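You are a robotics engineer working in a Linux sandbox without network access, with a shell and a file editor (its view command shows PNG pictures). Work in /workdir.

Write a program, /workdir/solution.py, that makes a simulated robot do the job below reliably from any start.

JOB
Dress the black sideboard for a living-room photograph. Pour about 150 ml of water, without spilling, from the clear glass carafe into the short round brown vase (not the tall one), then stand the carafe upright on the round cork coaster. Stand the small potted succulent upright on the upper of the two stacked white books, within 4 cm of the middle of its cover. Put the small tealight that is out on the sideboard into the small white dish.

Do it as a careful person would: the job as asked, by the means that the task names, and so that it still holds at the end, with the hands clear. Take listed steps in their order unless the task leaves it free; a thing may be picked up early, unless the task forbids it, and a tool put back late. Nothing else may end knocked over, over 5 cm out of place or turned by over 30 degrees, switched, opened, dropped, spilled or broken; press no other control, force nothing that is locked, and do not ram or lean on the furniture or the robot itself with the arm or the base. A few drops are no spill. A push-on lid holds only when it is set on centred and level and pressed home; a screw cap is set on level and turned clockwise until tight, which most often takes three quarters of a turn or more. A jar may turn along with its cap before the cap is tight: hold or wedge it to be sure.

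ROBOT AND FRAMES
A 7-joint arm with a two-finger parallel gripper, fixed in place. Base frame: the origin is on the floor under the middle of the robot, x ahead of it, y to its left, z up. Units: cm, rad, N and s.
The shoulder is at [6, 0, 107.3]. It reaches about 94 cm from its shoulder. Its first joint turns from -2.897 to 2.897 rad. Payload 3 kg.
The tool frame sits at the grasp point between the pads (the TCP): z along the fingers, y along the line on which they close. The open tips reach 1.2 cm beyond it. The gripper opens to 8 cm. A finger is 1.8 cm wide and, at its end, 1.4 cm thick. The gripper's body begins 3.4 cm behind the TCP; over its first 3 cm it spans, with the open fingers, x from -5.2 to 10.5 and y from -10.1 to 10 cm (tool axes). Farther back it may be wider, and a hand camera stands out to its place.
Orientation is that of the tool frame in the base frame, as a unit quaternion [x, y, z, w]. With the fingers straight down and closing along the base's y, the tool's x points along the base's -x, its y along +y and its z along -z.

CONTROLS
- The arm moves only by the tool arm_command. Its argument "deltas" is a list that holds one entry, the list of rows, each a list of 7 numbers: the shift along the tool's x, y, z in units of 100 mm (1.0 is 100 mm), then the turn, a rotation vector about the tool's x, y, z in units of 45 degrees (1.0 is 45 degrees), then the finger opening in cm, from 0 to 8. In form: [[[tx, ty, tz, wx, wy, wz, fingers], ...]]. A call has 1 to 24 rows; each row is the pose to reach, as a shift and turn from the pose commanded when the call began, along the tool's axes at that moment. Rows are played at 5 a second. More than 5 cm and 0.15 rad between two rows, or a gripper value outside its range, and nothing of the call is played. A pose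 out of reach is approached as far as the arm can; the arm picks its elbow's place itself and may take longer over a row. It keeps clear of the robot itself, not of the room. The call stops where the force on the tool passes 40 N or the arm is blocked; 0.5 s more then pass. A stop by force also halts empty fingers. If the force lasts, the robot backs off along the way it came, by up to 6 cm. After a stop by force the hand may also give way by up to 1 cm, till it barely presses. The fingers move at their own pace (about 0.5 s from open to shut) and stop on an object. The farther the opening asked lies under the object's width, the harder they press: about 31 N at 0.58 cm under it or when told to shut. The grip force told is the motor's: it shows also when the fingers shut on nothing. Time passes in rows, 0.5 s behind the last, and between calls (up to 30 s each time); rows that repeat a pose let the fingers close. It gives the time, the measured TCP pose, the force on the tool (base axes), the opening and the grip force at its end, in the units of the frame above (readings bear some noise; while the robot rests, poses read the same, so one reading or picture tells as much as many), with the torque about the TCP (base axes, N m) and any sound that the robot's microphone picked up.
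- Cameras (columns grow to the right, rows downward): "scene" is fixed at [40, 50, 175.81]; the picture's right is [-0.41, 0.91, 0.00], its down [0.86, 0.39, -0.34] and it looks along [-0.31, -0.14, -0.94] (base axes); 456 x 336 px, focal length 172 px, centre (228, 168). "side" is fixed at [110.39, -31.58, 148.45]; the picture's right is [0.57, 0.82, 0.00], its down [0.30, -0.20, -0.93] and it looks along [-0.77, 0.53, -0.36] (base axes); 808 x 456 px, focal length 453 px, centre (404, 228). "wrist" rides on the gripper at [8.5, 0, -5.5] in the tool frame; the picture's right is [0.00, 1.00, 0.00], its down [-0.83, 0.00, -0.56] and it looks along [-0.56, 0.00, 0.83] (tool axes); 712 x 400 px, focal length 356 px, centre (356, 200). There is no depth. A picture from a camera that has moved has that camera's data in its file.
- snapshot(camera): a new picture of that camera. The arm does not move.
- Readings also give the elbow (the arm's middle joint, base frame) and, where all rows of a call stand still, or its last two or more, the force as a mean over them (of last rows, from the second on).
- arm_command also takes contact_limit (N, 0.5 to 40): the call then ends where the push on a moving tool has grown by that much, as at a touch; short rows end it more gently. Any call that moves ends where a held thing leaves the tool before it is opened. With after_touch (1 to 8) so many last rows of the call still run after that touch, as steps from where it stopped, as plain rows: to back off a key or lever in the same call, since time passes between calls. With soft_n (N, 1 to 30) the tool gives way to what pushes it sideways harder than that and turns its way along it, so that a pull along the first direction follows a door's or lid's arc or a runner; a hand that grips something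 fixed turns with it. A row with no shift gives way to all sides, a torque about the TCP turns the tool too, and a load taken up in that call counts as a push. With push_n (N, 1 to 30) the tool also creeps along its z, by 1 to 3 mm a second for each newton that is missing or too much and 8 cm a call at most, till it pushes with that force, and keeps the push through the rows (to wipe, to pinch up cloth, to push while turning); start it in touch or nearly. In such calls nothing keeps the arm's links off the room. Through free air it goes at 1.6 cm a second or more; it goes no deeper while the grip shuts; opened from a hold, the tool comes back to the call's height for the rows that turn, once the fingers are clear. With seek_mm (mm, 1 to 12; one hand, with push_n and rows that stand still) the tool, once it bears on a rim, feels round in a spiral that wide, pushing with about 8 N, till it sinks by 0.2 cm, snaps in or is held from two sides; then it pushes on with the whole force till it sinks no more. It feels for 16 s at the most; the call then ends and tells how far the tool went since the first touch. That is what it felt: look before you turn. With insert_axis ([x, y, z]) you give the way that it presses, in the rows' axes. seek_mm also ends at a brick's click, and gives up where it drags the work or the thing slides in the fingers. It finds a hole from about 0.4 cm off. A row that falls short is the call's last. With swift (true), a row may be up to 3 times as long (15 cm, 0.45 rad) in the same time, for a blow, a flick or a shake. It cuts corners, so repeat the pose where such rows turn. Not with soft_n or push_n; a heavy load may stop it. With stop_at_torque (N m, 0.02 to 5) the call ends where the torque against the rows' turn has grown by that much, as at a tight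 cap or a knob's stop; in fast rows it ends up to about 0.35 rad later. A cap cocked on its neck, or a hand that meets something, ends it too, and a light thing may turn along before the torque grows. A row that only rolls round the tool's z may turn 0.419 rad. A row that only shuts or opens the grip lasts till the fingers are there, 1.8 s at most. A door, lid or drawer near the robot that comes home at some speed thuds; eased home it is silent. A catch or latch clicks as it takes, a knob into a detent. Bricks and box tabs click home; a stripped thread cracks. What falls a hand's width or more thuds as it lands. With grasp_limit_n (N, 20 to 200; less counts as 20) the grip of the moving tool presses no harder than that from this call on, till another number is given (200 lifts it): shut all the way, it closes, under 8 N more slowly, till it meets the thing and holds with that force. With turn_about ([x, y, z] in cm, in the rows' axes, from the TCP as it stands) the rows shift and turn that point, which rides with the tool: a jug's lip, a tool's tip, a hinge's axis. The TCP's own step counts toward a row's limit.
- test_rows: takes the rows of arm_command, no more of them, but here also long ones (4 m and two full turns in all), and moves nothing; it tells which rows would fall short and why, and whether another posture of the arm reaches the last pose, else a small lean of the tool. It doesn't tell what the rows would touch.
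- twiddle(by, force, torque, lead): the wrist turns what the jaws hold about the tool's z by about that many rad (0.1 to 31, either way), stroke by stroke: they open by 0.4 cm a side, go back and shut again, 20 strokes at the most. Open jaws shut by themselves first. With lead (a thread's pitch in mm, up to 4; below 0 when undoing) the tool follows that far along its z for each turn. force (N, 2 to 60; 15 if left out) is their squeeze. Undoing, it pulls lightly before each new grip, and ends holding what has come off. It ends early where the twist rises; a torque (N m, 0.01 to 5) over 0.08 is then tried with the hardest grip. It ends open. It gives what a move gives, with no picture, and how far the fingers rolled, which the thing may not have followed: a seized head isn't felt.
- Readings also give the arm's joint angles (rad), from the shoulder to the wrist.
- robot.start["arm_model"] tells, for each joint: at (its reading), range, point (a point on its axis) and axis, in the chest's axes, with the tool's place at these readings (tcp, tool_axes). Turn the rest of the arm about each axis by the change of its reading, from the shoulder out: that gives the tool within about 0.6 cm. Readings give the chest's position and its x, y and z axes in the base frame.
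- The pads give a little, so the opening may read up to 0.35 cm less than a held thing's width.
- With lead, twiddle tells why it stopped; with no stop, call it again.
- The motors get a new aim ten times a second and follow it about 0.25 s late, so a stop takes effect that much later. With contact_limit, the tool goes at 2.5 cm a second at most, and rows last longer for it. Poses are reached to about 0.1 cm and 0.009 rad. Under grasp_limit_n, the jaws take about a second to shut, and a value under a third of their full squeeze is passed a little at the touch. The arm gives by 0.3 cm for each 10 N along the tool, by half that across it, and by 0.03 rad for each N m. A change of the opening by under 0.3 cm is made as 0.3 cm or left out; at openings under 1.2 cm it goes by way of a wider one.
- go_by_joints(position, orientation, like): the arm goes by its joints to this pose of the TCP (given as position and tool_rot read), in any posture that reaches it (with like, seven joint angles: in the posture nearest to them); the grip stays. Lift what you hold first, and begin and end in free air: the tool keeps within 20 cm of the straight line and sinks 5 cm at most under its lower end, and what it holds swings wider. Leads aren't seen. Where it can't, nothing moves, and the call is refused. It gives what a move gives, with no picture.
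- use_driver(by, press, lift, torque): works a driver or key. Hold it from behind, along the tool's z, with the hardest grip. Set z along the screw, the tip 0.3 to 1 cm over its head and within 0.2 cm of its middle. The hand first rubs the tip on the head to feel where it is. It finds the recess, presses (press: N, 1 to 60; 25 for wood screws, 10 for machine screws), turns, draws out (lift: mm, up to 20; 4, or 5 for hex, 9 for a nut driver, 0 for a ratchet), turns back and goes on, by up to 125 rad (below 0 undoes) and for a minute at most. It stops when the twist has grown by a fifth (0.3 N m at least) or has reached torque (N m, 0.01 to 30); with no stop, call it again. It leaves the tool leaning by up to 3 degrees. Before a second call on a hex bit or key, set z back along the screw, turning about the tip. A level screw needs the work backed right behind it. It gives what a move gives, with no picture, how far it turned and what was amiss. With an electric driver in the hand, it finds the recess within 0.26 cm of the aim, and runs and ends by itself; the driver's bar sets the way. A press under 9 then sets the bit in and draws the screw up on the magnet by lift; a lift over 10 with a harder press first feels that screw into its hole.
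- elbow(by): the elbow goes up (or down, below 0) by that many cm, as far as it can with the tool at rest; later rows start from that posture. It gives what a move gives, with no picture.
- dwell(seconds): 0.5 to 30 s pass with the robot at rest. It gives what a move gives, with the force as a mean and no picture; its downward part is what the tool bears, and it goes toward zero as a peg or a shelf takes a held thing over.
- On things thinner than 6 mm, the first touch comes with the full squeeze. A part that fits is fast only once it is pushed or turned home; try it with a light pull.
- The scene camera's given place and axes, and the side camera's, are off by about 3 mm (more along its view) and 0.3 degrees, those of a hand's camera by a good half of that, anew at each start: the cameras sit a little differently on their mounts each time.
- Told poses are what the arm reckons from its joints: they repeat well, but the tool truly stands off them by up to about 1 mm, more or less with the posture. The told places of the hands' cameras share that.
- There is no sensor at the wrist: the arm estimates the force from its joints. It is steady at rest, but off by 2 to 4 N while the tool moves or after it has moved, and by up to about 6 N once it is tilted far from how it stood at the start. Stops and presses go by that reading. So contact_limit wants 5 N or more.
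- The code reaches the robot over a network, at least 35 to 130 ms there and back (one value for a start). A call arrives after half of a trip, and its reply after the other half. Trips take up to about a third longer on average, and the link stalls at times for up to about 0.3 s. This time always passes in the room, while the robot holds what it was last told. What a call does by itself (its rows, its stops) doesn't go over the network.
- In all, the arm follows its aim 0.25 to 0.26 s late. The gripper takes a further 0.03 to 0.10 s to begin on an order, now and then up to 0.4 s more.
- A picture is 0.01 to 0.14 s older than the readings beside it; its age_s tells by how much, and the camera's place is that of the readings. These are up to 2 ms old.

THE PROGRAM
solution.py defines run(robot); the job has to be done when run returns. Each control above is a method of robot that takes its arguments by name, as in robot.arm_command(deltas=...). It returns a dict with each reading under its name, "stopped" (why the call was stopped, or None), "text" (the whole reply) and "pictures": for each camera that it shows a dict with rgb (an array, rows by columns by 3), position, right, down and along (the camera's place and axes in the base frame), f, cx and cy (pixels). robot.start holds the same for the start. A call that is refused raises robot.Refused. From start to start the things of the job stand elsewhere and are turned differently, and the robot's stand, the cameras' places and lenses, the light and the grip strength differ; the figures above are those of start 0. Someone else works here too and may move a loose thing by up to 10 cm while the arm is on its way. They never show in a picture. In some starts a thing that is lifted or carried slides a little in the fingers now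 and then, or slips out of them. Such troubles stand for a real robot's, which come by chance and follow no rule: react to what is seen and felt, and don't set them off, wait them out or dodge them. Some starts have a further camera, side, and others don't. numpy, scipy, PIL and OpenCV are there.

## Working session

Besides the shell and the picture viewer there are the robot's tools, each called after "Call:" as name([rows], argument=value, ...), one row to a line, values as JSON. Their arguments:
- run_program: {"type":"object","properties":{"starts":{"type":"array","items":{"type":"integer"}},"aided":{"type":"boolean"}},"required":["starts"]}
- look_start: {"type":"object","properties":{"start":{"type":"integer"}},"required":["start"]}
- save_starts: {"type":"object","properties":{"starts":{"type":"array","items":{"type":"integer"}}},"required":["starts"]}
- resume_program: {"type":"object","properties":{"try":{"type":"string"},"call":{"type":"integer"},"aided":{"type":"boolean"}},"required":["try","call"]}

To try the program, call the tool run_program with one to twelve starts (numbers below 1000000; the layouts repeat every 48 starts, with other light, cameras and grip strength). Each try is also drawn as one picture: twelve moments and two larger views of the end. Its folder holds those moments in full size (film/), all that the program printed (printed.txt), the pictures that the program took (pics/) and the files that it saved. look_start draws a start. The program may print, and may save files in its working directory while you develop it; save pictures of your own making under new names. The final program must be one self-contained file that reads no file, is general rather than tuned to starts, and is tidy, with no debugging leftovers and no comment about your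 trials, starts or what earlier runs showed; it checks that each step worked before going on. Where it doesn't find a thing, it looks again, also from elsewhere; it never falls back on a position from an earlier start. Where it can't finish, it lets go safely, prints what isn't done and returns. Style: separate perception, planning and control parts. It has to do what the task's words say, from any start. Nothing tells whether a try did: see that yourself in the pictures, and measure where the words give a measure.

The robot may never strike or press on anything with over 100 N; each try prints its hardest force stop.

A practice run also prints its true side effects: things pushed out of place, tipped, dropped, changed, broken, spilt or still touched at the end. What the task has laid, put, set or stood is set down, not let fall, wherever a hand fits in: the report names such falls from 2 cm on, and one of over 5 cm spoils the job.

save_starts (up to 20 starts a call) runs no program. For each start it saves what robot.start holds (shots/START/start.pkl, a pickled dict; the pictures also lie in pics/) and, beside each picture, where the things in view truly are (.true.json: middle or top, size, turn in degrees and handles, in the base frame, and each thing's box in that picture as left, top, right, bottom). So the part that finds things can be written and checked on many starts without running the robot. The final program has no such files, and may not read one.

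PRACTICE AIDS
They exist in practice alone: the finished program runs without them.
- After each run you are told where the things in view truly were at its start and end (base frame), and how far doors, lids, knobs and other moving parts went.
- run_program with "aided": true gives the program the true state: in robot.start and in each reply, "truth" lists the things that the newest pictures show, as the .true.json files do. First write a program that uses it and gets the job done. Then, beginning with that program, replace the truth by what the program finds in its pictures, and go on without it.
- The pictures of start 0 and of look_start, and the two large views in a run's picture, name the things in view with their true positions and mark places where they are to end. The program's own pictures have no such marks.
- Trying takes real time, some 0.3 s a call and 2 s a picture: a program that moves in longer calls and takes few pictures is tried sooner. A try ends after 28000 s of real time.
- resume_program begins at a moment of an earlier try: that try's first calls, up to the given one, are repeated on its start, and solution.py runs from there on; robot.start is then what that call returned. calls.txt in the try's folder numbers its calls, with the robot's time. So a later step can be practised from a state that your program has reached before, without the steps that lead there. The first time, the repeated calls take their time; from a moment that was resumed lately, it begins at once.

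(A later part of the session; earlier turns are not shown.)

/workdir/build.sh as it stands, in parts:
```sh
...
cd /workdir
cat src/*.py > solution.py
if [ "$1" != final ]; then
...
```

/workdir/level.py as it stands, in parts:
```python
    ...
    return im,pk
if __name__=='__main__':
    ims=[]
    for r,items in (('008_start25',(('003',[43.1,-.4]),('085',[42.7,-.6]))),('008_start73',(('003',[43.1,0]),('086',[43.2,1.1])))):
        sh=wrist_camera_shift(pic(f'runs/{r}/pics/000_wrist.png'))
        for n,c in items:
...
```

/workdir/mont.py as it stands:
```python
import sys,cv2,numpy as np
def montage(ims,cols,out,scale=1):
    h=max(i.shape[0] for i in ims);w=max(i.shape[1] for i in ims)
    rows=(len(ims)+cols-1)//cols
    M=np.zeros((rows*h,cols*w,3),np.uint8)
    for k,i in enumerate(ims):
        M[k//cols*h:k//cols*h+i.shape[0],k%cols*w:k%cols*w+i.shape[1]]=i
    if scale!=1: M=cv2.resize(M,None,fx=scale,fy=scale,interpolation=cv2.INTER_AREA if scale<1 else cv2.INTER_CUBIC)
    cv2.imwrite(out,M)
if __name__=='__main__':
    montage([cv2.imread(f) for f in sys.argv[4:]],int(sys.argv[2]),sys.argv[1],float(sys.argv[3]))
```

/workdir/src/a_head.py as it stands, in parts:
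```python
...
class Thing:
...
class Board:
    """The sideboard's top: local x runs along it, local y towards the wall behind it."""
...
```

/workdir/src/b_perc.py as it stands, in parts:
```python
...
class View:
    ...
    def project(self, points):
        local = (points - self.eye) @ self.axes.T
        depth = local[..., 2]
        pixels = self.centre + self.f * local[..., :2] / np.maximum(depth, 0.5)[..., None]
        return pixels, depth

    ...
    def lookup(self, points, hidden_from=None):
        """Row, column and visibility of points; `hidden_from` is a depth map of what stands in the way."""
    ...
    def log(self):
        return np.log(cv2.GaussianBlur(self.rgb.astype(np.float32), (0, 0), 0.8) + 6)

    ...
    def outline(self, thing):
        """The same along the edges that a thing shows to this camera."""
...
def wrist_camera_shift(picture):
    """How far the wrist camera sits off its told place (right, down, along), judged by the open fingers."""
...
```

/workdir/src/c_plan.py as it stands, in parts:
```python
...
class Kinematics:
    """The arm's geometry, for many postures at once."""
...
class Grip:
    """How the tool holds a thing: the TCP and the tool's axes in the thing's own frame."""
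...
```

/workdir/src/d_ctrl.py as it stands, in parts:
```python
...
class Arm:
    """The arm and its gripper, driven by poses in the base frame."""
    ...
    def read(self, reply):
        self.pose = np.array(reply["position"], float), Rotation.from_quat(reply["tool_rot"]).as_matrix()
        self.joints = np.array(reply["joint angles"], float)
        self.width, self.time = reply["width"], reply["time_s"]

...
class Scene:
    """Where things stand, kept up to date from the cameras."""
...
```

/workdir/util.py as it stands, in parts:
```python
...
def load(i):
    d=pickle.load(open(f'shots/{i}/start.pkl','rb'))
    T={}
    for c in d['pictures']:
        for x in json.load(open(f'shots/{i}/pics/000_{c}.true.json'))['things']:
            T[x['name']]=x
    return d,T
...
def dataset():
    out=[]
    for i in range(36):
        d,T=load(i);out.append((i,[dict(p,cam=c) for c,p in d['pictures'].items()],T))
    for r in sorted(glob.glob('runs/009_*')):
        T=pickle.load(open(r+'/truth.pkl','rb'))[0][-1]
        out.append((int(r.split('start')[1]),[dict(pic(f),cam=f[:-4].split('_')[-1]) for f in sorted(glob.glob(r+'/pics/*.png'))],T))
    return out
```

Call:
run_program(starts=[48,49], aided=true)

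```text
start 48: the program ran to its end; ended at 201 s after 124 calls; force stops 0; side effects: none; picture: runs/010_start48/film.png
truly, at the start (base frame, cm): carafe middle [38.4, 40.1, 110.8], turned -100.0 degrees; round vase middle [13.9, 85.9, 106.7], turned -103.0 degrees; coaster middle [54.5, 47.4, 98.5], turned 114.0 degrees; succulent middle [46.5, 22.5, 103.4], turned 59.0 degrees; travel guide middle [17.9, 53.2, 102.7], turned -41.0 degrees; tealight middle [66.3, -1.5, 99.0], turned 45.0 degrees; trinket dish middle [62.6, 34.0, 99.4], turned -136.0 degrees
truly, at the end (base frame, cm): carafe middle [54.2, 47.0, 111.4], turned -84.0 degrees; round vase middle [13.9, 85.9, 106.7], turned -103.0 degrees; coaster middle [54.6, 47.4, 98.5], turned 114.0 degrees; succulent middle [17.9, 53.3, 109.4], turned 78.0 degrees; travel guide middle [17.9, 53.2, 102.7], turned -41.0 degrees; tealight middle [62.6, 33.6, 99.8], turned 104.0 degrees; trinket dish middle [62.6, 33.9, 99.4], turned -136.0 degrees; radio middle [76.1, 8.2, 107.8], turned -45.0 degrees; radio volume knob middle [76.1, 0.9, 103.8], turned to 0.0 degrees (shut 0.0, open 270.0); radio tuning knob middle [79.4, -2.4, 103.8], turned to 0.0 degrees (shut 0.0, open 270.0)
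truly, parts that move: travel guide cover turns from 0 (shut) to 178 (open) degrees: -0 at the start, -0 to -0 on the way, -0 at the end; gardening book cover turns from 0 (shut) to 178 (open) degrees: -0 at the start, -0 to -0 on the way, -0 at the end; top drawer slides from 0 (shut) to 300 (open) mm: 0 at the start, 0 to 0 on the way, 0 at the end; radio volume knob turns from 0 (shut) to 270 (open) degrees: 0 at the start, 0 to 0 on the way, 0 at the end; radio tuning knob turns from 0 (shut) to 270 (open) degrees: 0 at the start, 0 to 0 on the way, 0 at the end
 0.16  0.27  1.41 -0.04  1.58 -0.84] 
163s > take
   t 166.2 [ 69.5   -6.31 117.11] F [0.2, 0.6, -0.5] w 6.99 0.0 q [-0.39  0.26  0.34  1.49 -0.08  1.41 -0.68] 
   t 167.8 [ 69.49  -6.32 117.1 ] F [0.73, -0.44, 0.94] w 5.66 0.2 q [-0.39  0.26  0.34  1.49 -0.08  1.41 -0.68] 
   pic 44 wrist
   pic 45 scene
  seen tealight [69.48 -6.31 98.2 ] 0 q0.79 err [-0.02 -0.21]
   t 170.7 [ 69.44  -6.36 106.11] F [-0.5, 0.0, 1.3] w 5.66 0.1 q [-0.38  0.29  0.32  1.72 -0.1   1.15 -0.66] 
   pic 46 wrist
   pic 47 scene
  seen tealight [69.48 -6.28 98.2 ] 0 q0.75 err [-0.02 -0.18]
   t 175.3 [ 69.52  -6.26 100.12] F [1.1, 0.5, 0.0] w 5.66 0.1 q [-0.38  0.35  0.31  1.8  -0.12  1.01 -0.65] 
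   t 177.5 [ 69.52  -6.25 100.07] F [1.44, 0.16, 0.43] w 3.7 18.9 q [-0.38  0.35  0.31  1.8  -0.12  1.01 -0.65] 
178s took w3.7
178s > put
178s > carry
   t 179.7 [ 69.48  -6.26 106.08] F [-0.1, 0.4, 0.7] w 3.7 18.8 q [-0.38  0.29  0.31  1.72 -0.09  1.14 -0.67] 
   t 185.1 [ 62.53  33.66 105.94] F [0.5, -1.2, -1.0] w 3.7 18.8 q [ 0.03  0.41  0.6   1.62 -0.25  1.19 -0.84] 
   pic 48 wrist
   pic 49 scene
   t 186.6 [ 62.55  33.51 104.52] F [1.7, -0.2, 1.1] w 3.7 18.8 q [ 0.03  0.41  0.59  1.66 -0.25  1.15 -0.84] 
   pic 50 wrist
   pic 51 scene
187s > refit_grip
187s > set_down
   t 189.2 [ 62.5   33.65 102.45] F [0.0, -0.3, 0.6] w 3.7 18.4 q [ 0.04  0.43  0.59  1.67 -0.26  1.12 -0.83] 
   t 192.4 [ 62.58  33.57 100.81] F [-0.2, -1.4, 1.4] w 3.7 19.2 q [ 0.04  0.45  0.58  1.7  -0.27  1.07 -0.82] stopped in row 13: the force on the tool changed by as much as was ask
192s > let_go
   t 194.0 [ 62.57  33.64 100.94] F [1.08, 0.71, 3.13] w 4.81 0.1 q [ 0.04  0.45  0.58  1.7  -0.27  1.07 -0.82] 
   t 196.6 [ 62.57  33.6  103.81] F [0.6, 0.8, 0.4] w 4.88 0.0 q [ 0.03  0.42  0.59  1.66 -0.25  1.13 -0.83] 
   t 198.9 [ 62.57  33.6  108.95] F [1.1, -0.3, 0.7] w 4.88 0.0 q [ 0.04  0.38  0.6   1.58 -0.22  1.24 -0.85] 
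199s > in_place
199s > look_at
   t 200.6 [ 60.34  27.18 122.68] F [1.9, 0.2, 0.0] w 4.88 0.1 q [ 0.21  0.27  0.35  1.31 -0.19  1.7  -0.69] 
201s TRUE tealight [62.6, 33.6, 103.6]->[62.6, 33.6, 99.8]
   pic 52 wrist
   pic 53 scene
  seen tealight [62.74 33.5  98.6 ] 0 q0.64 err [ 0.14 -0.1 ]



























































 35s took w7.07; 86s not in place: carafe; 104s took w7.73; 143s ! take: the fingers met something short of the tealight; 156s TRUE tealight [66.3, -1.5, 99.0]->[69.5, -6.1, 99.0]; 156s ! take: the tealight moved; 178s took w3.7 END 201s

start 49: the program ran to its end; ended at 178 s after 102 calls; force stops 0; side effects: none; picture: runs/010_start49/film.png
truly, at the start (base frame, cm): carafe middle [41.2, 6.1, 110.8], turned -78.0 degrees; round vase middle [38.9, 56.8, 106.7], turned 0.0 degrees; coaster middle [63.0, 9.7, 98.5], turned 0.0 degrees; succulent middle [42.5, -13.0, 103.4], turned 93.0 degrees; travel guide middle [49.9, 34.7, 102.7], turned -86.0 degrees; tealight middle [40.0, -37.6, 99.0], turned 114.0 degrees; trinket dish middle [63.6, -4.4, 99.4], turned 31.0 degrees; travel guide cover middle [50.2, 34.7, 104.0], turned to -0.0 degrees (shut 0.0, open 178.0); gardening book cover middle [50.2, 34.7, 101.0], turned to -0.0 degrees (shut 0.0, open 178.0)
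truly, at the end (base frame, cm): carafe middle [63.5, 10.0, 111.4], turned -106.0 degrees; round vase middle [38.9, 56.8, 106.7], turned 0.0 degrees; coaster middle [63.0, 9.7, 98.5], turned 0.0 degrees; succulent middle [50.0, 35.1, 109.4], turned 91.0 degrees; travel guide middle [49.9, 34.7, 102.7], turned -86.0 degrees; tealight middle [63.9, -3.9, 99.8], turned 144.0 degrees; trinket dish middle [63.9, -4.1, 99.4], turned 31.0 degrees; radio middle [59.2, -38.3, 107.8], turned -90.0 degrees; radio volume knob middle [54.1, -43.5, 103.8], turned to 0.0 degrees (shut 0.0, open 270.0); radio tuning knob middle [54.1, -48.2, 103.8], turned to 0.0 degrees (shut 0.0, open 270.0)
truly, parts that move: travel guide cover turns from 0 (shut) to 178 (open) degrees: -0 at the start, -0 to -0 on the way, -0 at the end; gardening book cover turns from 0 (shut) to 178 (open) degrees: -0 at the start, -0 to -0 on the way, -0 at the end; radio volume knob turns from 0 (shut) to 270 (open) degrees: 0 at the start, 0 to 0 on the way, 0 at the end; radio tuning knob turns from 0 (shut) to 270 (open) degrees: 0 at the start, 0 to 0 on the way, 0 at the end; top drawer slides from 0 (shut) to 300 (open) mm: 0 at the start, 0 to 0 on the way, 0 at the end
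40.42 -37.59 117.16] F [-0.6, 1.7, 2.5] w 7.99 0.0 q [-1.31 -0.19  0.44  2.    0.08  1.31  0.36] 
   t 146.7 [ 40.42 -37.6  117.15] F [-0.63, 1.67, 2.53] w 5.64 0.1 q [-1.31 -0.19  0.44  2.    0.08  1.31  0.36] 
   pic 36 wrist
   pic 37 scene
  seen tealight [ 40.17 -37.77  98.2 ] 0 q0.79 err [ 0.17 -0.17]
   t 149.2 [ 40.09 -37.67 106.05] F [0.5, -2.3, 0.1] w 5.64 0.1 q [-1.28 -0.12  0.43  2.22  0.06  1.03  0.38] 
   pic 38 wrist
   pic 39 scene
  seen tealight [ 40.17 -37.86  98.2 ] 0 q0.74 err [ 0.17 -0.26]
   t 153.4 [ 40.19 -37.83 100.1 ] F [0.5, 0.7, 0.5] w 5.64 0.1 q [-1.26 -0.03  0.42  2.29  0.02  0.87  0.41] 
   t 155.3 [ 40.19 -37.83 100.09] F [0.5, 0.66, 0.46] w 3.7 18.7 q [-1.26 -0.03  0.42  2.29  0.02  0.87  0.41] 
155s took w3.7
155s > put
155s > carry
   t 156.7 [ 40.25 -37.93 103.14] F [-1.2, -0.5, 0.6] w 3.7 18.7 q [-1.25 -0.07  0.41  2.25  0.04  0.95  0.4 ] 
   t 161.3 [ 64.06  -4.26 104.49] F [-1.4, 0.7, 1.0] w 3.7 19.1 q [-0.89  0.19  0.86  1.97 -0.16  1.05  0.8 ] 
   pic 40 wrist
   pic 41 scene
   t 162.5 [ 64.02  -4.14 104.5 ] F [-0.1, -1.3, 0.5] w 3.7 18.9 q [-0.89  0.19  0.86  1.97 -0.17  1.05  0.8 ] 
   pic 42 wrist
   pic 43 scene
162s > refit_grip
162s > set_down
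   t 164.5 [ 63.99  -4.19 102.53] F [-1.3, 1.1, 1.3] w 3.7 19.4 q [-0.88  0.21  0.85  2.01 -0.18  1.    0.81] 
   t 167.7 [ 64.05  -4.17 100.86] F [-0.7, -0.2, 2.8] w 3.7 19.3 q [-0.91  0.25  0.88  2.02 -0.23  0.97  0.85] stopped in row 13: the force on the tool changed by as much as was ask
168s > let_go
   t 169.3 [ 64.02  -4.15 100.95] F [-0.05, 0.6, 4.1] w 4.89 0.1 q [-0.91  0.25  0.88  2.02 -0.23  0.97  0.85] 
   t 171.9 [ 64.05  -4.16 103.86] F [-3.4, 0.6, 1.0] w 4.89 0.1 q [-0.92  0.2   0.89  1.98 -0.18  1.04  0.81] 
   t 174.2 [ 63.99  -4.15 108.88] F [-0.3, 0.2, 0.9] w 4.89 0.0 q [-0.93  0.14  0.89  1.91 -0.12  1.15  0.77] 
174s > in_place
174s > look_at
   t 176.0 [ 49.23 -31.63 134.08] F [-0.9, 0.8, 1.9] w 4.89 0.0 q [-1.14 -0.2   0.53  1.64 -0.17  1.43  0.7 ] 
   t 177.9 [ 62.59 -10.17 122.91] F [0.7, 0.0, -0.3] w 4.89 0.0 q [-0.73  0.06  0.34  1.68  0.65  1.53  1.36] 
178s TRUE tealight [63.8, -4.0, 103.5]->[63.9, -3.9, 99.8]
178s TRUE trinket dish [63.6, -4.4, 99.4]->[63.9, -4.1, 99.4]
   pic 44 wrist
   pic 45 scene
  seen tealight [64.02 -4.07 98.6 ] 0 q0.75 err [ 0.12 -0.17]



























































 36s took w7.08; 104s took w7.71; 155s took w3.7; 178s TRUE trinket dish [63.6, -4.4, 99.4]->[63.9, -4.1, 99.4] END 178s
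```

```bash
cd /workdir; sed -i "s/print('\\\\n'.join(\[''\] \* 60), /print(' ' * 2500, /" dev/hooks.py; tail -2 dev/hooks.py; grep -v '^$' runs/010_start48/printed.txt | sed -e 's/ q \[[^]]*\]//' | grep -v 'pic.*scene' | cut -c1-150 | sed -n '6,190p'
```

```text
        _pk.dump(_LOG, open('log.pkl', 'wb'))
        print(' ' * 2500, '; '.join(_SUM), f'END {_D.arm.time:.0f}s')
   pic 3 wrist
   t 6.4 [ 26.4   22.   148.16] F [-0.7, -0.8, 1.1] w 7.99 0.1 
   pic 4 wrist
   t 8.5 [  5.92  29.98 148.26] F [0.5, -0.3, -0.2] w 7.99 0.1 
   pic 5 wrist
  seen radio [75.73  7.82 98.2 ] -46 q0.79 err None
  seen books [18.08 53.   98.2 ] -41 q0.72 err [ 0.18 -0.2 ]
  seen succulent [46.32 22.21 98.2 ] 81 q0.69 err [-0.18 -0.29]
  seen vase [14.18 86.07 98.2 ] 0 q0.55 err [0.28 0.17]
  seen tall vase [-10.45  83.94  98.2 ] 0 q0.44 err None
  seen carafe [38.54 39.87 98.2 ] 0 q0.69 err [ 0.14 -0.23]
  seen dish [62.56 33.6  98.2 ] 0 q0.86 err [-0.04 -0.4 ]
  seen coaster [54.49 46.87 98.2 ] 0 q0.79 err [-0.01 -0.53]
  seen tealight [66.15 -1.84 98.2 ] 0 q0.87 err [-0.15 -0.34]
8s > take
   t 20.9 [ 23.97  -2.29 166.38] F [0.4, -1.3, -0.6] w 7.99 0.2 
   t 22.8 [ 32.66  30.32 148.49] F [1.7, -1.0, -0.2] w 7.99 0.1 
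   t 24.6 [ 22.67  49.   121.17] F [3.1, -2.3, 1.4] w 7.99 0.1 
   t 25.9 [ 22.68  49.   121.16] F [3.82, -1.63, 0.64] w 7.99 0.1 
   pic 6 wrist
  seen carafe [38.77 39.95 98.2 ] 0 q0.66 err [ 0.37 -0.15]
   t 28.9 [ 33.32  43.13 118.23] F [3.0, -1.8, 1.1] w 7.99 0.1 
   pic 8 wrist
  seen carafe [38.68 39.98 98.2 ] 0 q0.56 err [ 0.28 -0.12]
   t 33.3 [ 38.3   40.23 118.22] F [0.4, -1.2, 1.1] w 7.99 0.1 
   t 34.9 [ 38.38  40.16 118.24] F [0.62, -1.93, 0.1] w 7.07 27.3 
35s took w7.07
35s > pour
35s > carry
   t 38.3 [ 38.46  40.14 128.13] F [2.7, -2.3, -8.2] w 7.07 28.1 
   t 43.3 [  1.27  69.86 128.99] F [0.0, -2.4, -7.4] w 7.07 28.0 
   pic 10 wrist
   t 47.7 [  3.63  68.46 126.42] F [-0.2, -3.1, -6.6] w 7.07 28.1 
48s > refit_grip
   pic 12 wrist
  grip [-0.17 -0.06 19.88] [ 0.    1.69 -0.76]
   pic 13 wrist
   t 53.1 [ 17.77  78.83 123.83] F [-1.2, -3.0, -7.3] w 7.07 28.0 
53s > refit_grip
   pic 15 wrist
  grip [-0.25 -0.07 19.92] [ 0.03 -0.54 -1.63]
   pic 16 wrist
   t 55.5 [ 17.7   78.83 121.96] F [0.9, -2.5, -6.5] w 7.07 28.0 
   pic 18 wrist
   t 60.9 [  1.28  69.73 128.86] F [0.4, -2.5, -6.8] w 7.07 27.7 
61s > put
61s > carry
   t 61.9 [  1.25  69.68 128.88] F [0.3, -1.9, -5.3] w 7.07 27.9 
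   t 65.5 [ 30.26  64.16 128.52] F [1.0, -3.5, -8.3] w 7.07 27.5 
   pic 19 wrist
   t 69.7 [ 54.19  46.84 128.06] F [1.6, -1.3, -7.3] w 7.07 28.2 
   pic 21 wrist
   t 72.7 [ 54.2   46.85 122.68] F [2.6, -2.5, -8.2] w 7.07 28.1 
   pic 23 wrist
73s > refit_grip
   pic 25 wrist
  grip [-0.31  0.01 19.9 ] [ 0.04 -0.71 -0.38]
73s > set_down
   t 75.7 [ 54.26  46.91 120.71] F [1.6, -1.1, -7.8] w 7.07 27.5 
   t 79.2 [ 54.13  46.97 118.82] F [1.5, -3.7, -3.8] w 7.07 27.9 stopped in row 15: the force on the tool changed by as much as was ask
79s > let_go
   t 81.2 [ 54.08  46.98 118.85] F [0.36, -2.95, 0.17] w 7.99 0.0 
   t 83.8 [ 51.3   47.67 118.88] F [2.2, -2.0, -0.1] w 7.99 0.1 
   t 86.2 [ 46.27  48.83 118.92] F [1.5, -1.9, 1.6] w 7.99 0.1 
86s > in_place
86s > look_at
86s TRUE carafe [54.2, 46.7, 115.3]->[54.2, 47.0, 111.4]
   pic 26 wrist
86s not in place: carafe
86s > take
   t 89.8 [ 38.07  50.44 124.94] F [-0.1, -1.2, 0.9] w 7.99 0.1 
   t 91.6 [ 44.67  32.59 126.08] F [1.2, -0.9, 0.2] w 7.99 0.0 
   t 93.5 [ 46.35  22.16 123.31] F [0.9, -0.6, 1.0] w 7.99 0.0 
   t 94.8 [ 46.34  22.17 123.31] F [0.28, -0.19, 0.94] w 7.99 0.0 
   pic 28 wrist
  seen succulent [46.5  22.21 98.2 ] 82 q0.59 err [-0.   -0.29]
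   t 98.0 [ 46.48  22.26 112.27] F [0.9, -1.2, 1.0] w 7.99 0.0 
   pic 30 wrist
  seen succulent [46.47 22.28 98.2 ] 82 q0.52 err [-0.03 -0.22]
   t 102.4 [ 46.53  22.27 106.34] F [0.6, -0.3, 1.4] w 7.99 0.0 
   t 104.2 [ 46.49  22.26 106.36] F [0.03, 0.13, 0.72] w 7.73 16.5 
104s took w7.73
104s > put
104s > carry
   t 105.5 [ 46.49  22.3  109.23] F [1.0, 0.3, -3.0] w 7.73 16.7 
   t 110.1 [ 18.04  52.92 116.19] F [0.9, -0.5, -3.3] w 7.73 16.2 
   pic 32 wrist
   t 111.7 [ 18.04  53.03 116.36] F [1.1, -1.1, -2.3] w 7.73 16.9 
   pic 34 wrist
112s > refit_grip
112s > set_down
   t 114.0 [ 18.09  53.02 114.28] F [0.9, 0.5, -2.7] w 7.73 17.3 
   t 117.2 [ 18.07  52.94 112.37] F [0.6, -0.3, -2.7] w 7.73 16.9 stopped in row 13: the force on the tool changed by as much as was ask
117s > let_go
   t 118.6 [ 18.06  52.94 112.37] F [0.38, -0.38, 0.09] w 7.99 0.0 
   t 121.2 [ 18.1   52.9  115.33] F [1.0, 0.1, 0.0] w 7.99 0.0 
   t 123.6 [ 18.05  52.9  120.39] F [0.6, -0.5, 0.1] w 7.99 0.1 
124s > in_place
124s > look_at
   t 125.2 [ 24.22  40.9  125.33] F [-1.0, 0.7, 2.4] w 7.99 0.2 
125s TRUE succulent [18.0, 53.3, 113.4]->[17.9, 53.3, 109.4]
   pic 36 wrist
  seen succulent [ 17.03  52.94 104.2 ] 29 q0.58 err [-0.87 -0.36]
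125s > take
   t 130.0 [ 48.95  26.65 126.07] F [-0.8, 1.0, -0.1] w 7.99 0.0 
   t 132.5 [ 62.04  -1.69 125.61] F [1.4, 1.2, -0.8] w 7.99 0.1 
   t 133.8 [ 66.15  -1.88 117.13] F [1.5, 0.4, -0.4] w 7.99 0.1 
   t 135.8 [ 66.15  -1.86 117.09] F [1.87, -0.47, 1.23] w 5.62 0.1 
   pic 38 wrist
  seen tealight [66.28 -1.68 98.2 ] 0 q0.79 err [-0.02 -0.18]
   t 138.8 [ 66.28  -1.67 106.11] F [0.1, 0.2, 1.0] w 5.62 0.2 
   pic 40 wrist
  seen tealight [66.28 -1.62 98.2 ] 0 q0.76 err [-0.02 -0.12]
   t 142.9 [ 66.26  -1.57 101.13] F [0.1, -0.4, 1.4] w 5.59 0.2 stopped in row 14: the force on the tool changed by as much as was ask
143s ! take: the fingers met something short of the tealight
Trying again: the fingers met something short of the tealight.
143s > let_go
   t 144.5 [ 66.26  -1.55 101.17] F [1.32, -0.37, 1.06] w 7.1 0.0 
   t 147.1 [ 66.24  -1.56 104.14] F [0.4, 1.0, -0.2] w 7.1 0.0 
   t 149.5 [ 66.29  -1.59 109.13] F [0.6, -0.6, 0.4] w 7.1 0.0 
150s > take
   t 152.3 [ 62.67  -1.47 120.8 ] F [0.1, 0.0, 1.0] w 7.1 0.1 
   t 154.0 [ 66.27  -1.63 117.04] F [0.0, 0.6, 1.0] w 7.1 0.0 
   t 156.1 [ 66.29  -1.63 117.1 ] F [0.43, 0.01, -0.02] w 5.51 0.1 
156s TRUE tealight [66.3, -1.5, 99.0]->[69.5, -6.1, 99.0]
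   pic 42 wrist
  seen tealight [69.48 -6.34 98.2 ] 0 q0.79 err [-0.02 -0.24]
156s ! take: the tealight moved
Trying again: the tealight moved.
156s > let_go
   t 158.4 [ 66.29  -1.64 117.1 ] F [0.53, -0.06, -0.1] w 6.99 0.2 
   t 161.0 [ 66.31  -1.61 120.1 ] F [0.5, 0.8, -0.3] w 6.99 0.0 
   t 163.4 [ 66.25  -1.63 125.08] F [0.9, -1.0, -0.3] w 6.99 0.0 
163s > take
   t 166.2 [ 69.5   -6.31 117.11] F [0.2, 0.6, -0.5] w 6.99 0.0 
   t 167.8 [ 69.49  -6.32 117.1 ] F [0.73, -0.44, 0.94] w 5.66 0.2 
   pic 44 wrist
  seen tealight [69.48 -6.31 98.2 ] 0 q0.79 err [-0.02 -0.21]
   t 170.7 [ 69.44  -6.36 106.11] F [-0.5, 0.0, 1.3] w 5.66 0.1 
   pic 46 wrist
  seen tealight [69.48 -6.28 98.2 ] 0 q0.75 err [-0.02 -0.18]
   t 175.3 [ 69.52  -6.26 100.12] F [1.1, 0.5, 0.0] w 5.66 0.1 
   t 177.5 [ 69.52  -6.25 100.07] F [1.44, 0.16, 0.43] w 3.7 18.9 
178s took w3.7
178s > put
178s > carry
   t 179.7 [ 69.48  -6.26 106.08] F [-0.1, 0.4, 0.7] w 3.7 18.8 
   t 185.1 [ 62.53  33.66 105.94] F [0.5, -1.2, -1.0] w 3.7 18.8 
   pic 48 wrist
   t 186.6 [ 62.55  33.51 104.52] F [1.7, -0.2, 1.1] w 3.7 18.8 
   pic 50 wrist
187s > refit_grip
187s > set_down
   t 189.2 [ 62.5   33.65 102.45] F [0.0, -0.3, 0.6] w 3.7 18.4 
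   t 192.4 [ 62.58  33.57 100.81] F [-0.2, -1.4, 1.4] w 3.7 19.2 stopped in row 13: the force on the tool changed by as much as was ask
192s > let_go
   t 194.0 [ 62.57  33.64 100.94] F [1.08, 0.71, 3.13] w 4.81 0.1 
   t 196.6 [ 62.57  33.6  103.81] F [0.6, 0.8, 0.4] w 4.88 0.0 
   t 198.9 [ 62.57  33.6  108.95] F [1.1, -0.3, 0.7] w 4.88 0.0 
199s > in_place
199s > look_at
   t 200.6 [ 60.34  27.18 122.68] F [1.9, 0.2, 0.0] w 4.88 0.1 
201s TRUE tealight [62.6, 33.6, 103.6]->[62.6, 33.6, 99.8]
   pic 52 wrist
  seen tealight [62.74 33.5  98.6 ] 0 q0.64 err [ 0.14 -0.1 ]
 35s took w7.07; 86s not in place: carafe; 104s took w7.73; 143s ! take: the fingers met something short of the tealight; 156s TRUE tealight [66.3, -1
```

```bash
cd /workdir && ls runs/010_start48/pics | grep png | tr '\n' ' '; P=runs/010_start48/pics; python3 mont.py v/a.jpg 3 0.7 $P/006_wrist.png $P/008_wrist.png $P/010_wrist.png $P/012_wrist.png $P/015_wrist.png $P/018_wrist.png $P/019_wrist.png $P/023_wrist.png $P/026_wrist.png $P/030_wrist.png $P/034_wrist.png $P/036_wrist.png $P/040_wrist.png $P/050_wrist.png $P/052_wrist.png
```

```text
000_scene.png 000_side.png 000_wrist.png 001_scene.png 003_wrist.png 005_wrist.png 008_wrist.png 010_wrist.png 017_wrist.png 018_scene.png 020_wrist.png 021_scene.png 028_wrist.png 029_scene.png 031_wrist.png 032_wrist.png 034_scene.png 036_wrist.png 037_wrist.png 039_scene.png 041_wrist.png 046_wrist.png 047_scene.png 049_wrist.png 050_scene.png 052_wrist.png 053_scene.png 054_wrist.png 062_wrist.png 063_scene.png 069_wrist.png 070_scene.png 072_wrist.png 073_scene.png 080_wrist.png 081_scene.png 083_wrist.png 084_scene.png 093_wrist.png 094_scene.png 100_wrist.png 101_scene.png 103_wrist.png 104_scene.png 114_wrist.png 115_scene.png 122_wrist.png 123_scene.png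 125_wrist.png 126_scene.png 132_wrist.png 133_scene.png 135_wrist.png 136_scene.png 144_wrist.png 145_scene.png [ WARN:0@0.011] global loadsave.cpp:275 findDecoder imread_('runs/010_start48/pics/006_wrist.png'): can't open/read file: check file path/integrity
[ WARN:0@0.032] global loadsave.cpp:275 findDecoder imread_('runs/010_start48/pics/012_wrist.png'): can't open/read file: check file path/integrity
[ WARN:0@0.033] global loadsave.cpp:275 findDecoder imread_('runs/010_start48/pics/015_wrist.png'): can't open/read file: check file path/integrity
[ WARN:0@0.033] global loadsave.cpp:275 findDecoder imread_('runs/010_start48/pics/018_wrist.png'): can't open/read file: check file path/integrity
[ WARN:0@0.033] global loadsave.cpp:275 findDecoder imread_('runs/010_start48/pics/019_wrist.png'): can't open/read file: check file path/integrity
[ WARN:0@0.033] global loadsave.cpp:275 findDecoder imread_('runs/010_start48/pics/023_wrist.png'): can't open/read file: check file path/integrity
[ WARN:0@0.033] global loadsave.cpp:275 findDecoder imread_('runs/010_start48/pics/026_wrist.png'): can't open/read file: check file path/integrity
[ WARN:0@0.033] global loadsave.cpp:275 findDecoder imread_('runs/010_start48/pics/030_wrist.png'): can't open/read file: check file path/integrity
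[ WARN:0@0.033] global loadsave.cpp:275 findDecoder imread_('runs/010_start48/pics/034_wrist.png'): can't open/read file: check file path/integrity
[ WARN:0@0.043] global loadsave.cpp:275 findDecoder imread_('runs/010_start48/pics/040_wrist.png'): can't open/read file: check file path/integrity
[ WARN:0@0.043] global loadsave.cpp:275 findDecoder imread_('runs/010_start48/pics/050_wrist.png'): can't open/read file: check file path/integrity
Traceback (most recent call last):
  File "/workdir/mont.py", line 11, in <module>
    montage([cv2.imread(f) for f in sys.argv[4:]],int(sys.argv[2]),sys.argv[1],float(sys.argv[3]))
    ~~~~~~~^^^^^^^^^^^^^^^^^^^^^^^^^^^^^^^^^^^^^^^^^^^^^^^^^^^^^^^^^^^^^^^^^^^^^^^^^^^^^^^^^^^^^^^
  File "/workdir/mont.py", line 3, in montage
    h=max(i.shape[0] for i in ims);w=max(i.shape[1] for i in ims)
  File "/workdir/mont.py", line 3, in <genexpr>
    h=max(i.shape[0] for i in ims);w=max(i.shape[1] for i in ims)
          ^^^^^^^
AttributeError: 'NoneType' object has no attribute 'shape'
```

View /workdir/v/a.jpg

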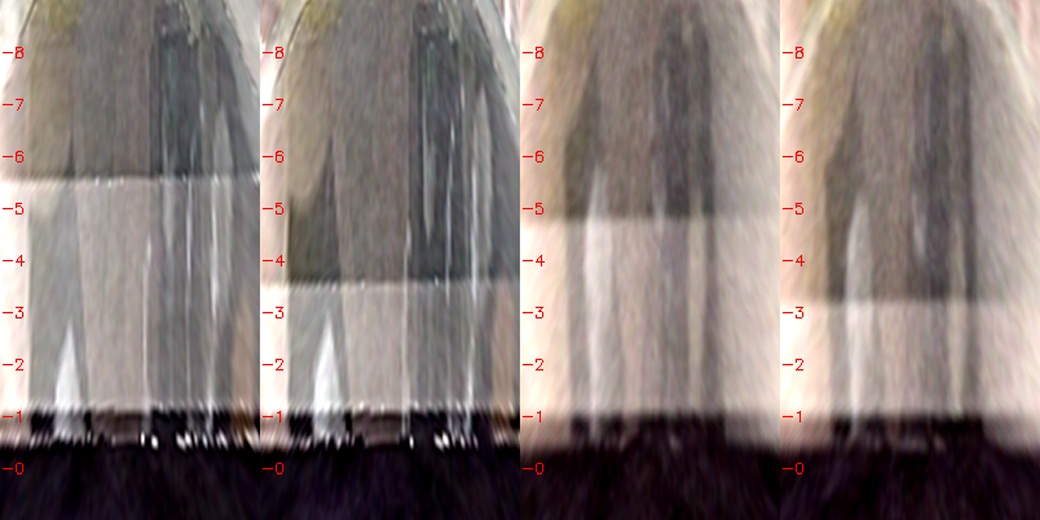

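```bash
cd /workdir && cat > rl.py <<'E'
import sys,time
from util import *
exec(''.join(open(f).read() for f in sorted(glob.glob('src/*.py'))))
np.set_printoptions(precision=2,suppress=True,linewidth=220)
N={'books':'travel guide','vase':'round vase','dish':'trinket dish'}
class Run:
    def __init__(s,d):
        s.d=d if '/' in d else sorted(glob.glob(f'runs/*{d}'))[-1]; s.L=pickle.load(open(s.d+'/log.pkl','rb'))
        s.files=[f for f in sorted(glob.glob(s.d+'/pics/*.png')) if '/000_' not in f]
        s.start=int(s.d.split('start')[1]); s.name=s.d[5:]
        s.kin=Kinematics(load(s.start%48 if s.start%48<36 else 0)[0])
        s.w0=pic(s.d+'/pics/000_wrist.png'); s.shift=wrist_camera_shift(s.w0)
    def pic(s,n): return pic(s.files[n-1])
    def scene(s,n):
        e=s.L[n-1];a=Arm.__new__(Arm);a.kinematics=s.kin;a.pose,a.joints,a.width=e['pose'],e['q'],e['w'];a.grip=e['grip'] and Grip(*e['grip'])
        class R:
            def snapshot(_,camera): return {'pictures':{camera:s.pic(n)}}
        a.robot=R();sc=Scene.__new__(Scene);sc.arm=a;sc.camera_shift=s.shift;sc.shifts={'wrist':s.shift,'scene':np.zeros(3),'side':np.zeros(3),**e.get('shifts',{})}
        sc.board=e['board'] and Board(*e['board']);sc.things={k:Thing(k,*v) for k,v in e['things'].items()}
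        return sc
    def view(s,n,**k): return s.scene(n).view(s.L[n-1]['cam'],**k)
    def true(s,n,name):
        t=s.L[n-1]['truth'].get(N.get(name,name)); return t and np.array(t['centre'])
def draw(v,things=(),scale=1,mask=True):
    im=np.ascontiguousarray(v.rgb[...,::-1]).copy()
    if mask: im[v.free==0]=(im[v.free==0]*0.75+[50,0,0]).astype(np.uint8)
    im=cv2.resize(im,None,fx=scale,fy=scale,interpolation=cv2.INTER_CUBIC)
    for t in things:
        if v.lookup(np.vstack(t.loops))[2].any():
            for u in v.project(v.outline(t)[0])[0]:
                if abs(u).max()<5000: cv2.circle(im,np.int32((u+.5)*scale).tolist(),1,(0,0,255),-1)
    return im
if __name__=='__main__':
    ims=[]
    for a in sys.argv[3:]:
        if not a.isdigit(): r=Run(a);continue
        n=int(a);v=r.view(n);im=draw(v,r.scene(n).standing if os.environ.get('O') else (),1 if v.on_wrist or v.f>300 else 400/336,bool(os.environ.get('O')))
        cv2.putText(im,f'{r.start}:{n}',(5,25),0,.8,(0,255,0),2);ims.append(im)
    montage(ims,int(sys.argv[1]),'v/a.jpg',float(sys.argv[2]))
E
export OMP_NUM_THREADS=1 OPENBLAS_NUM_THREADS=1; python3 rl.py 3 0.7 t48 6 8 10 12 15 18 19 23 26 30 34 36 40 50 52
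```

```text
(no output)
```

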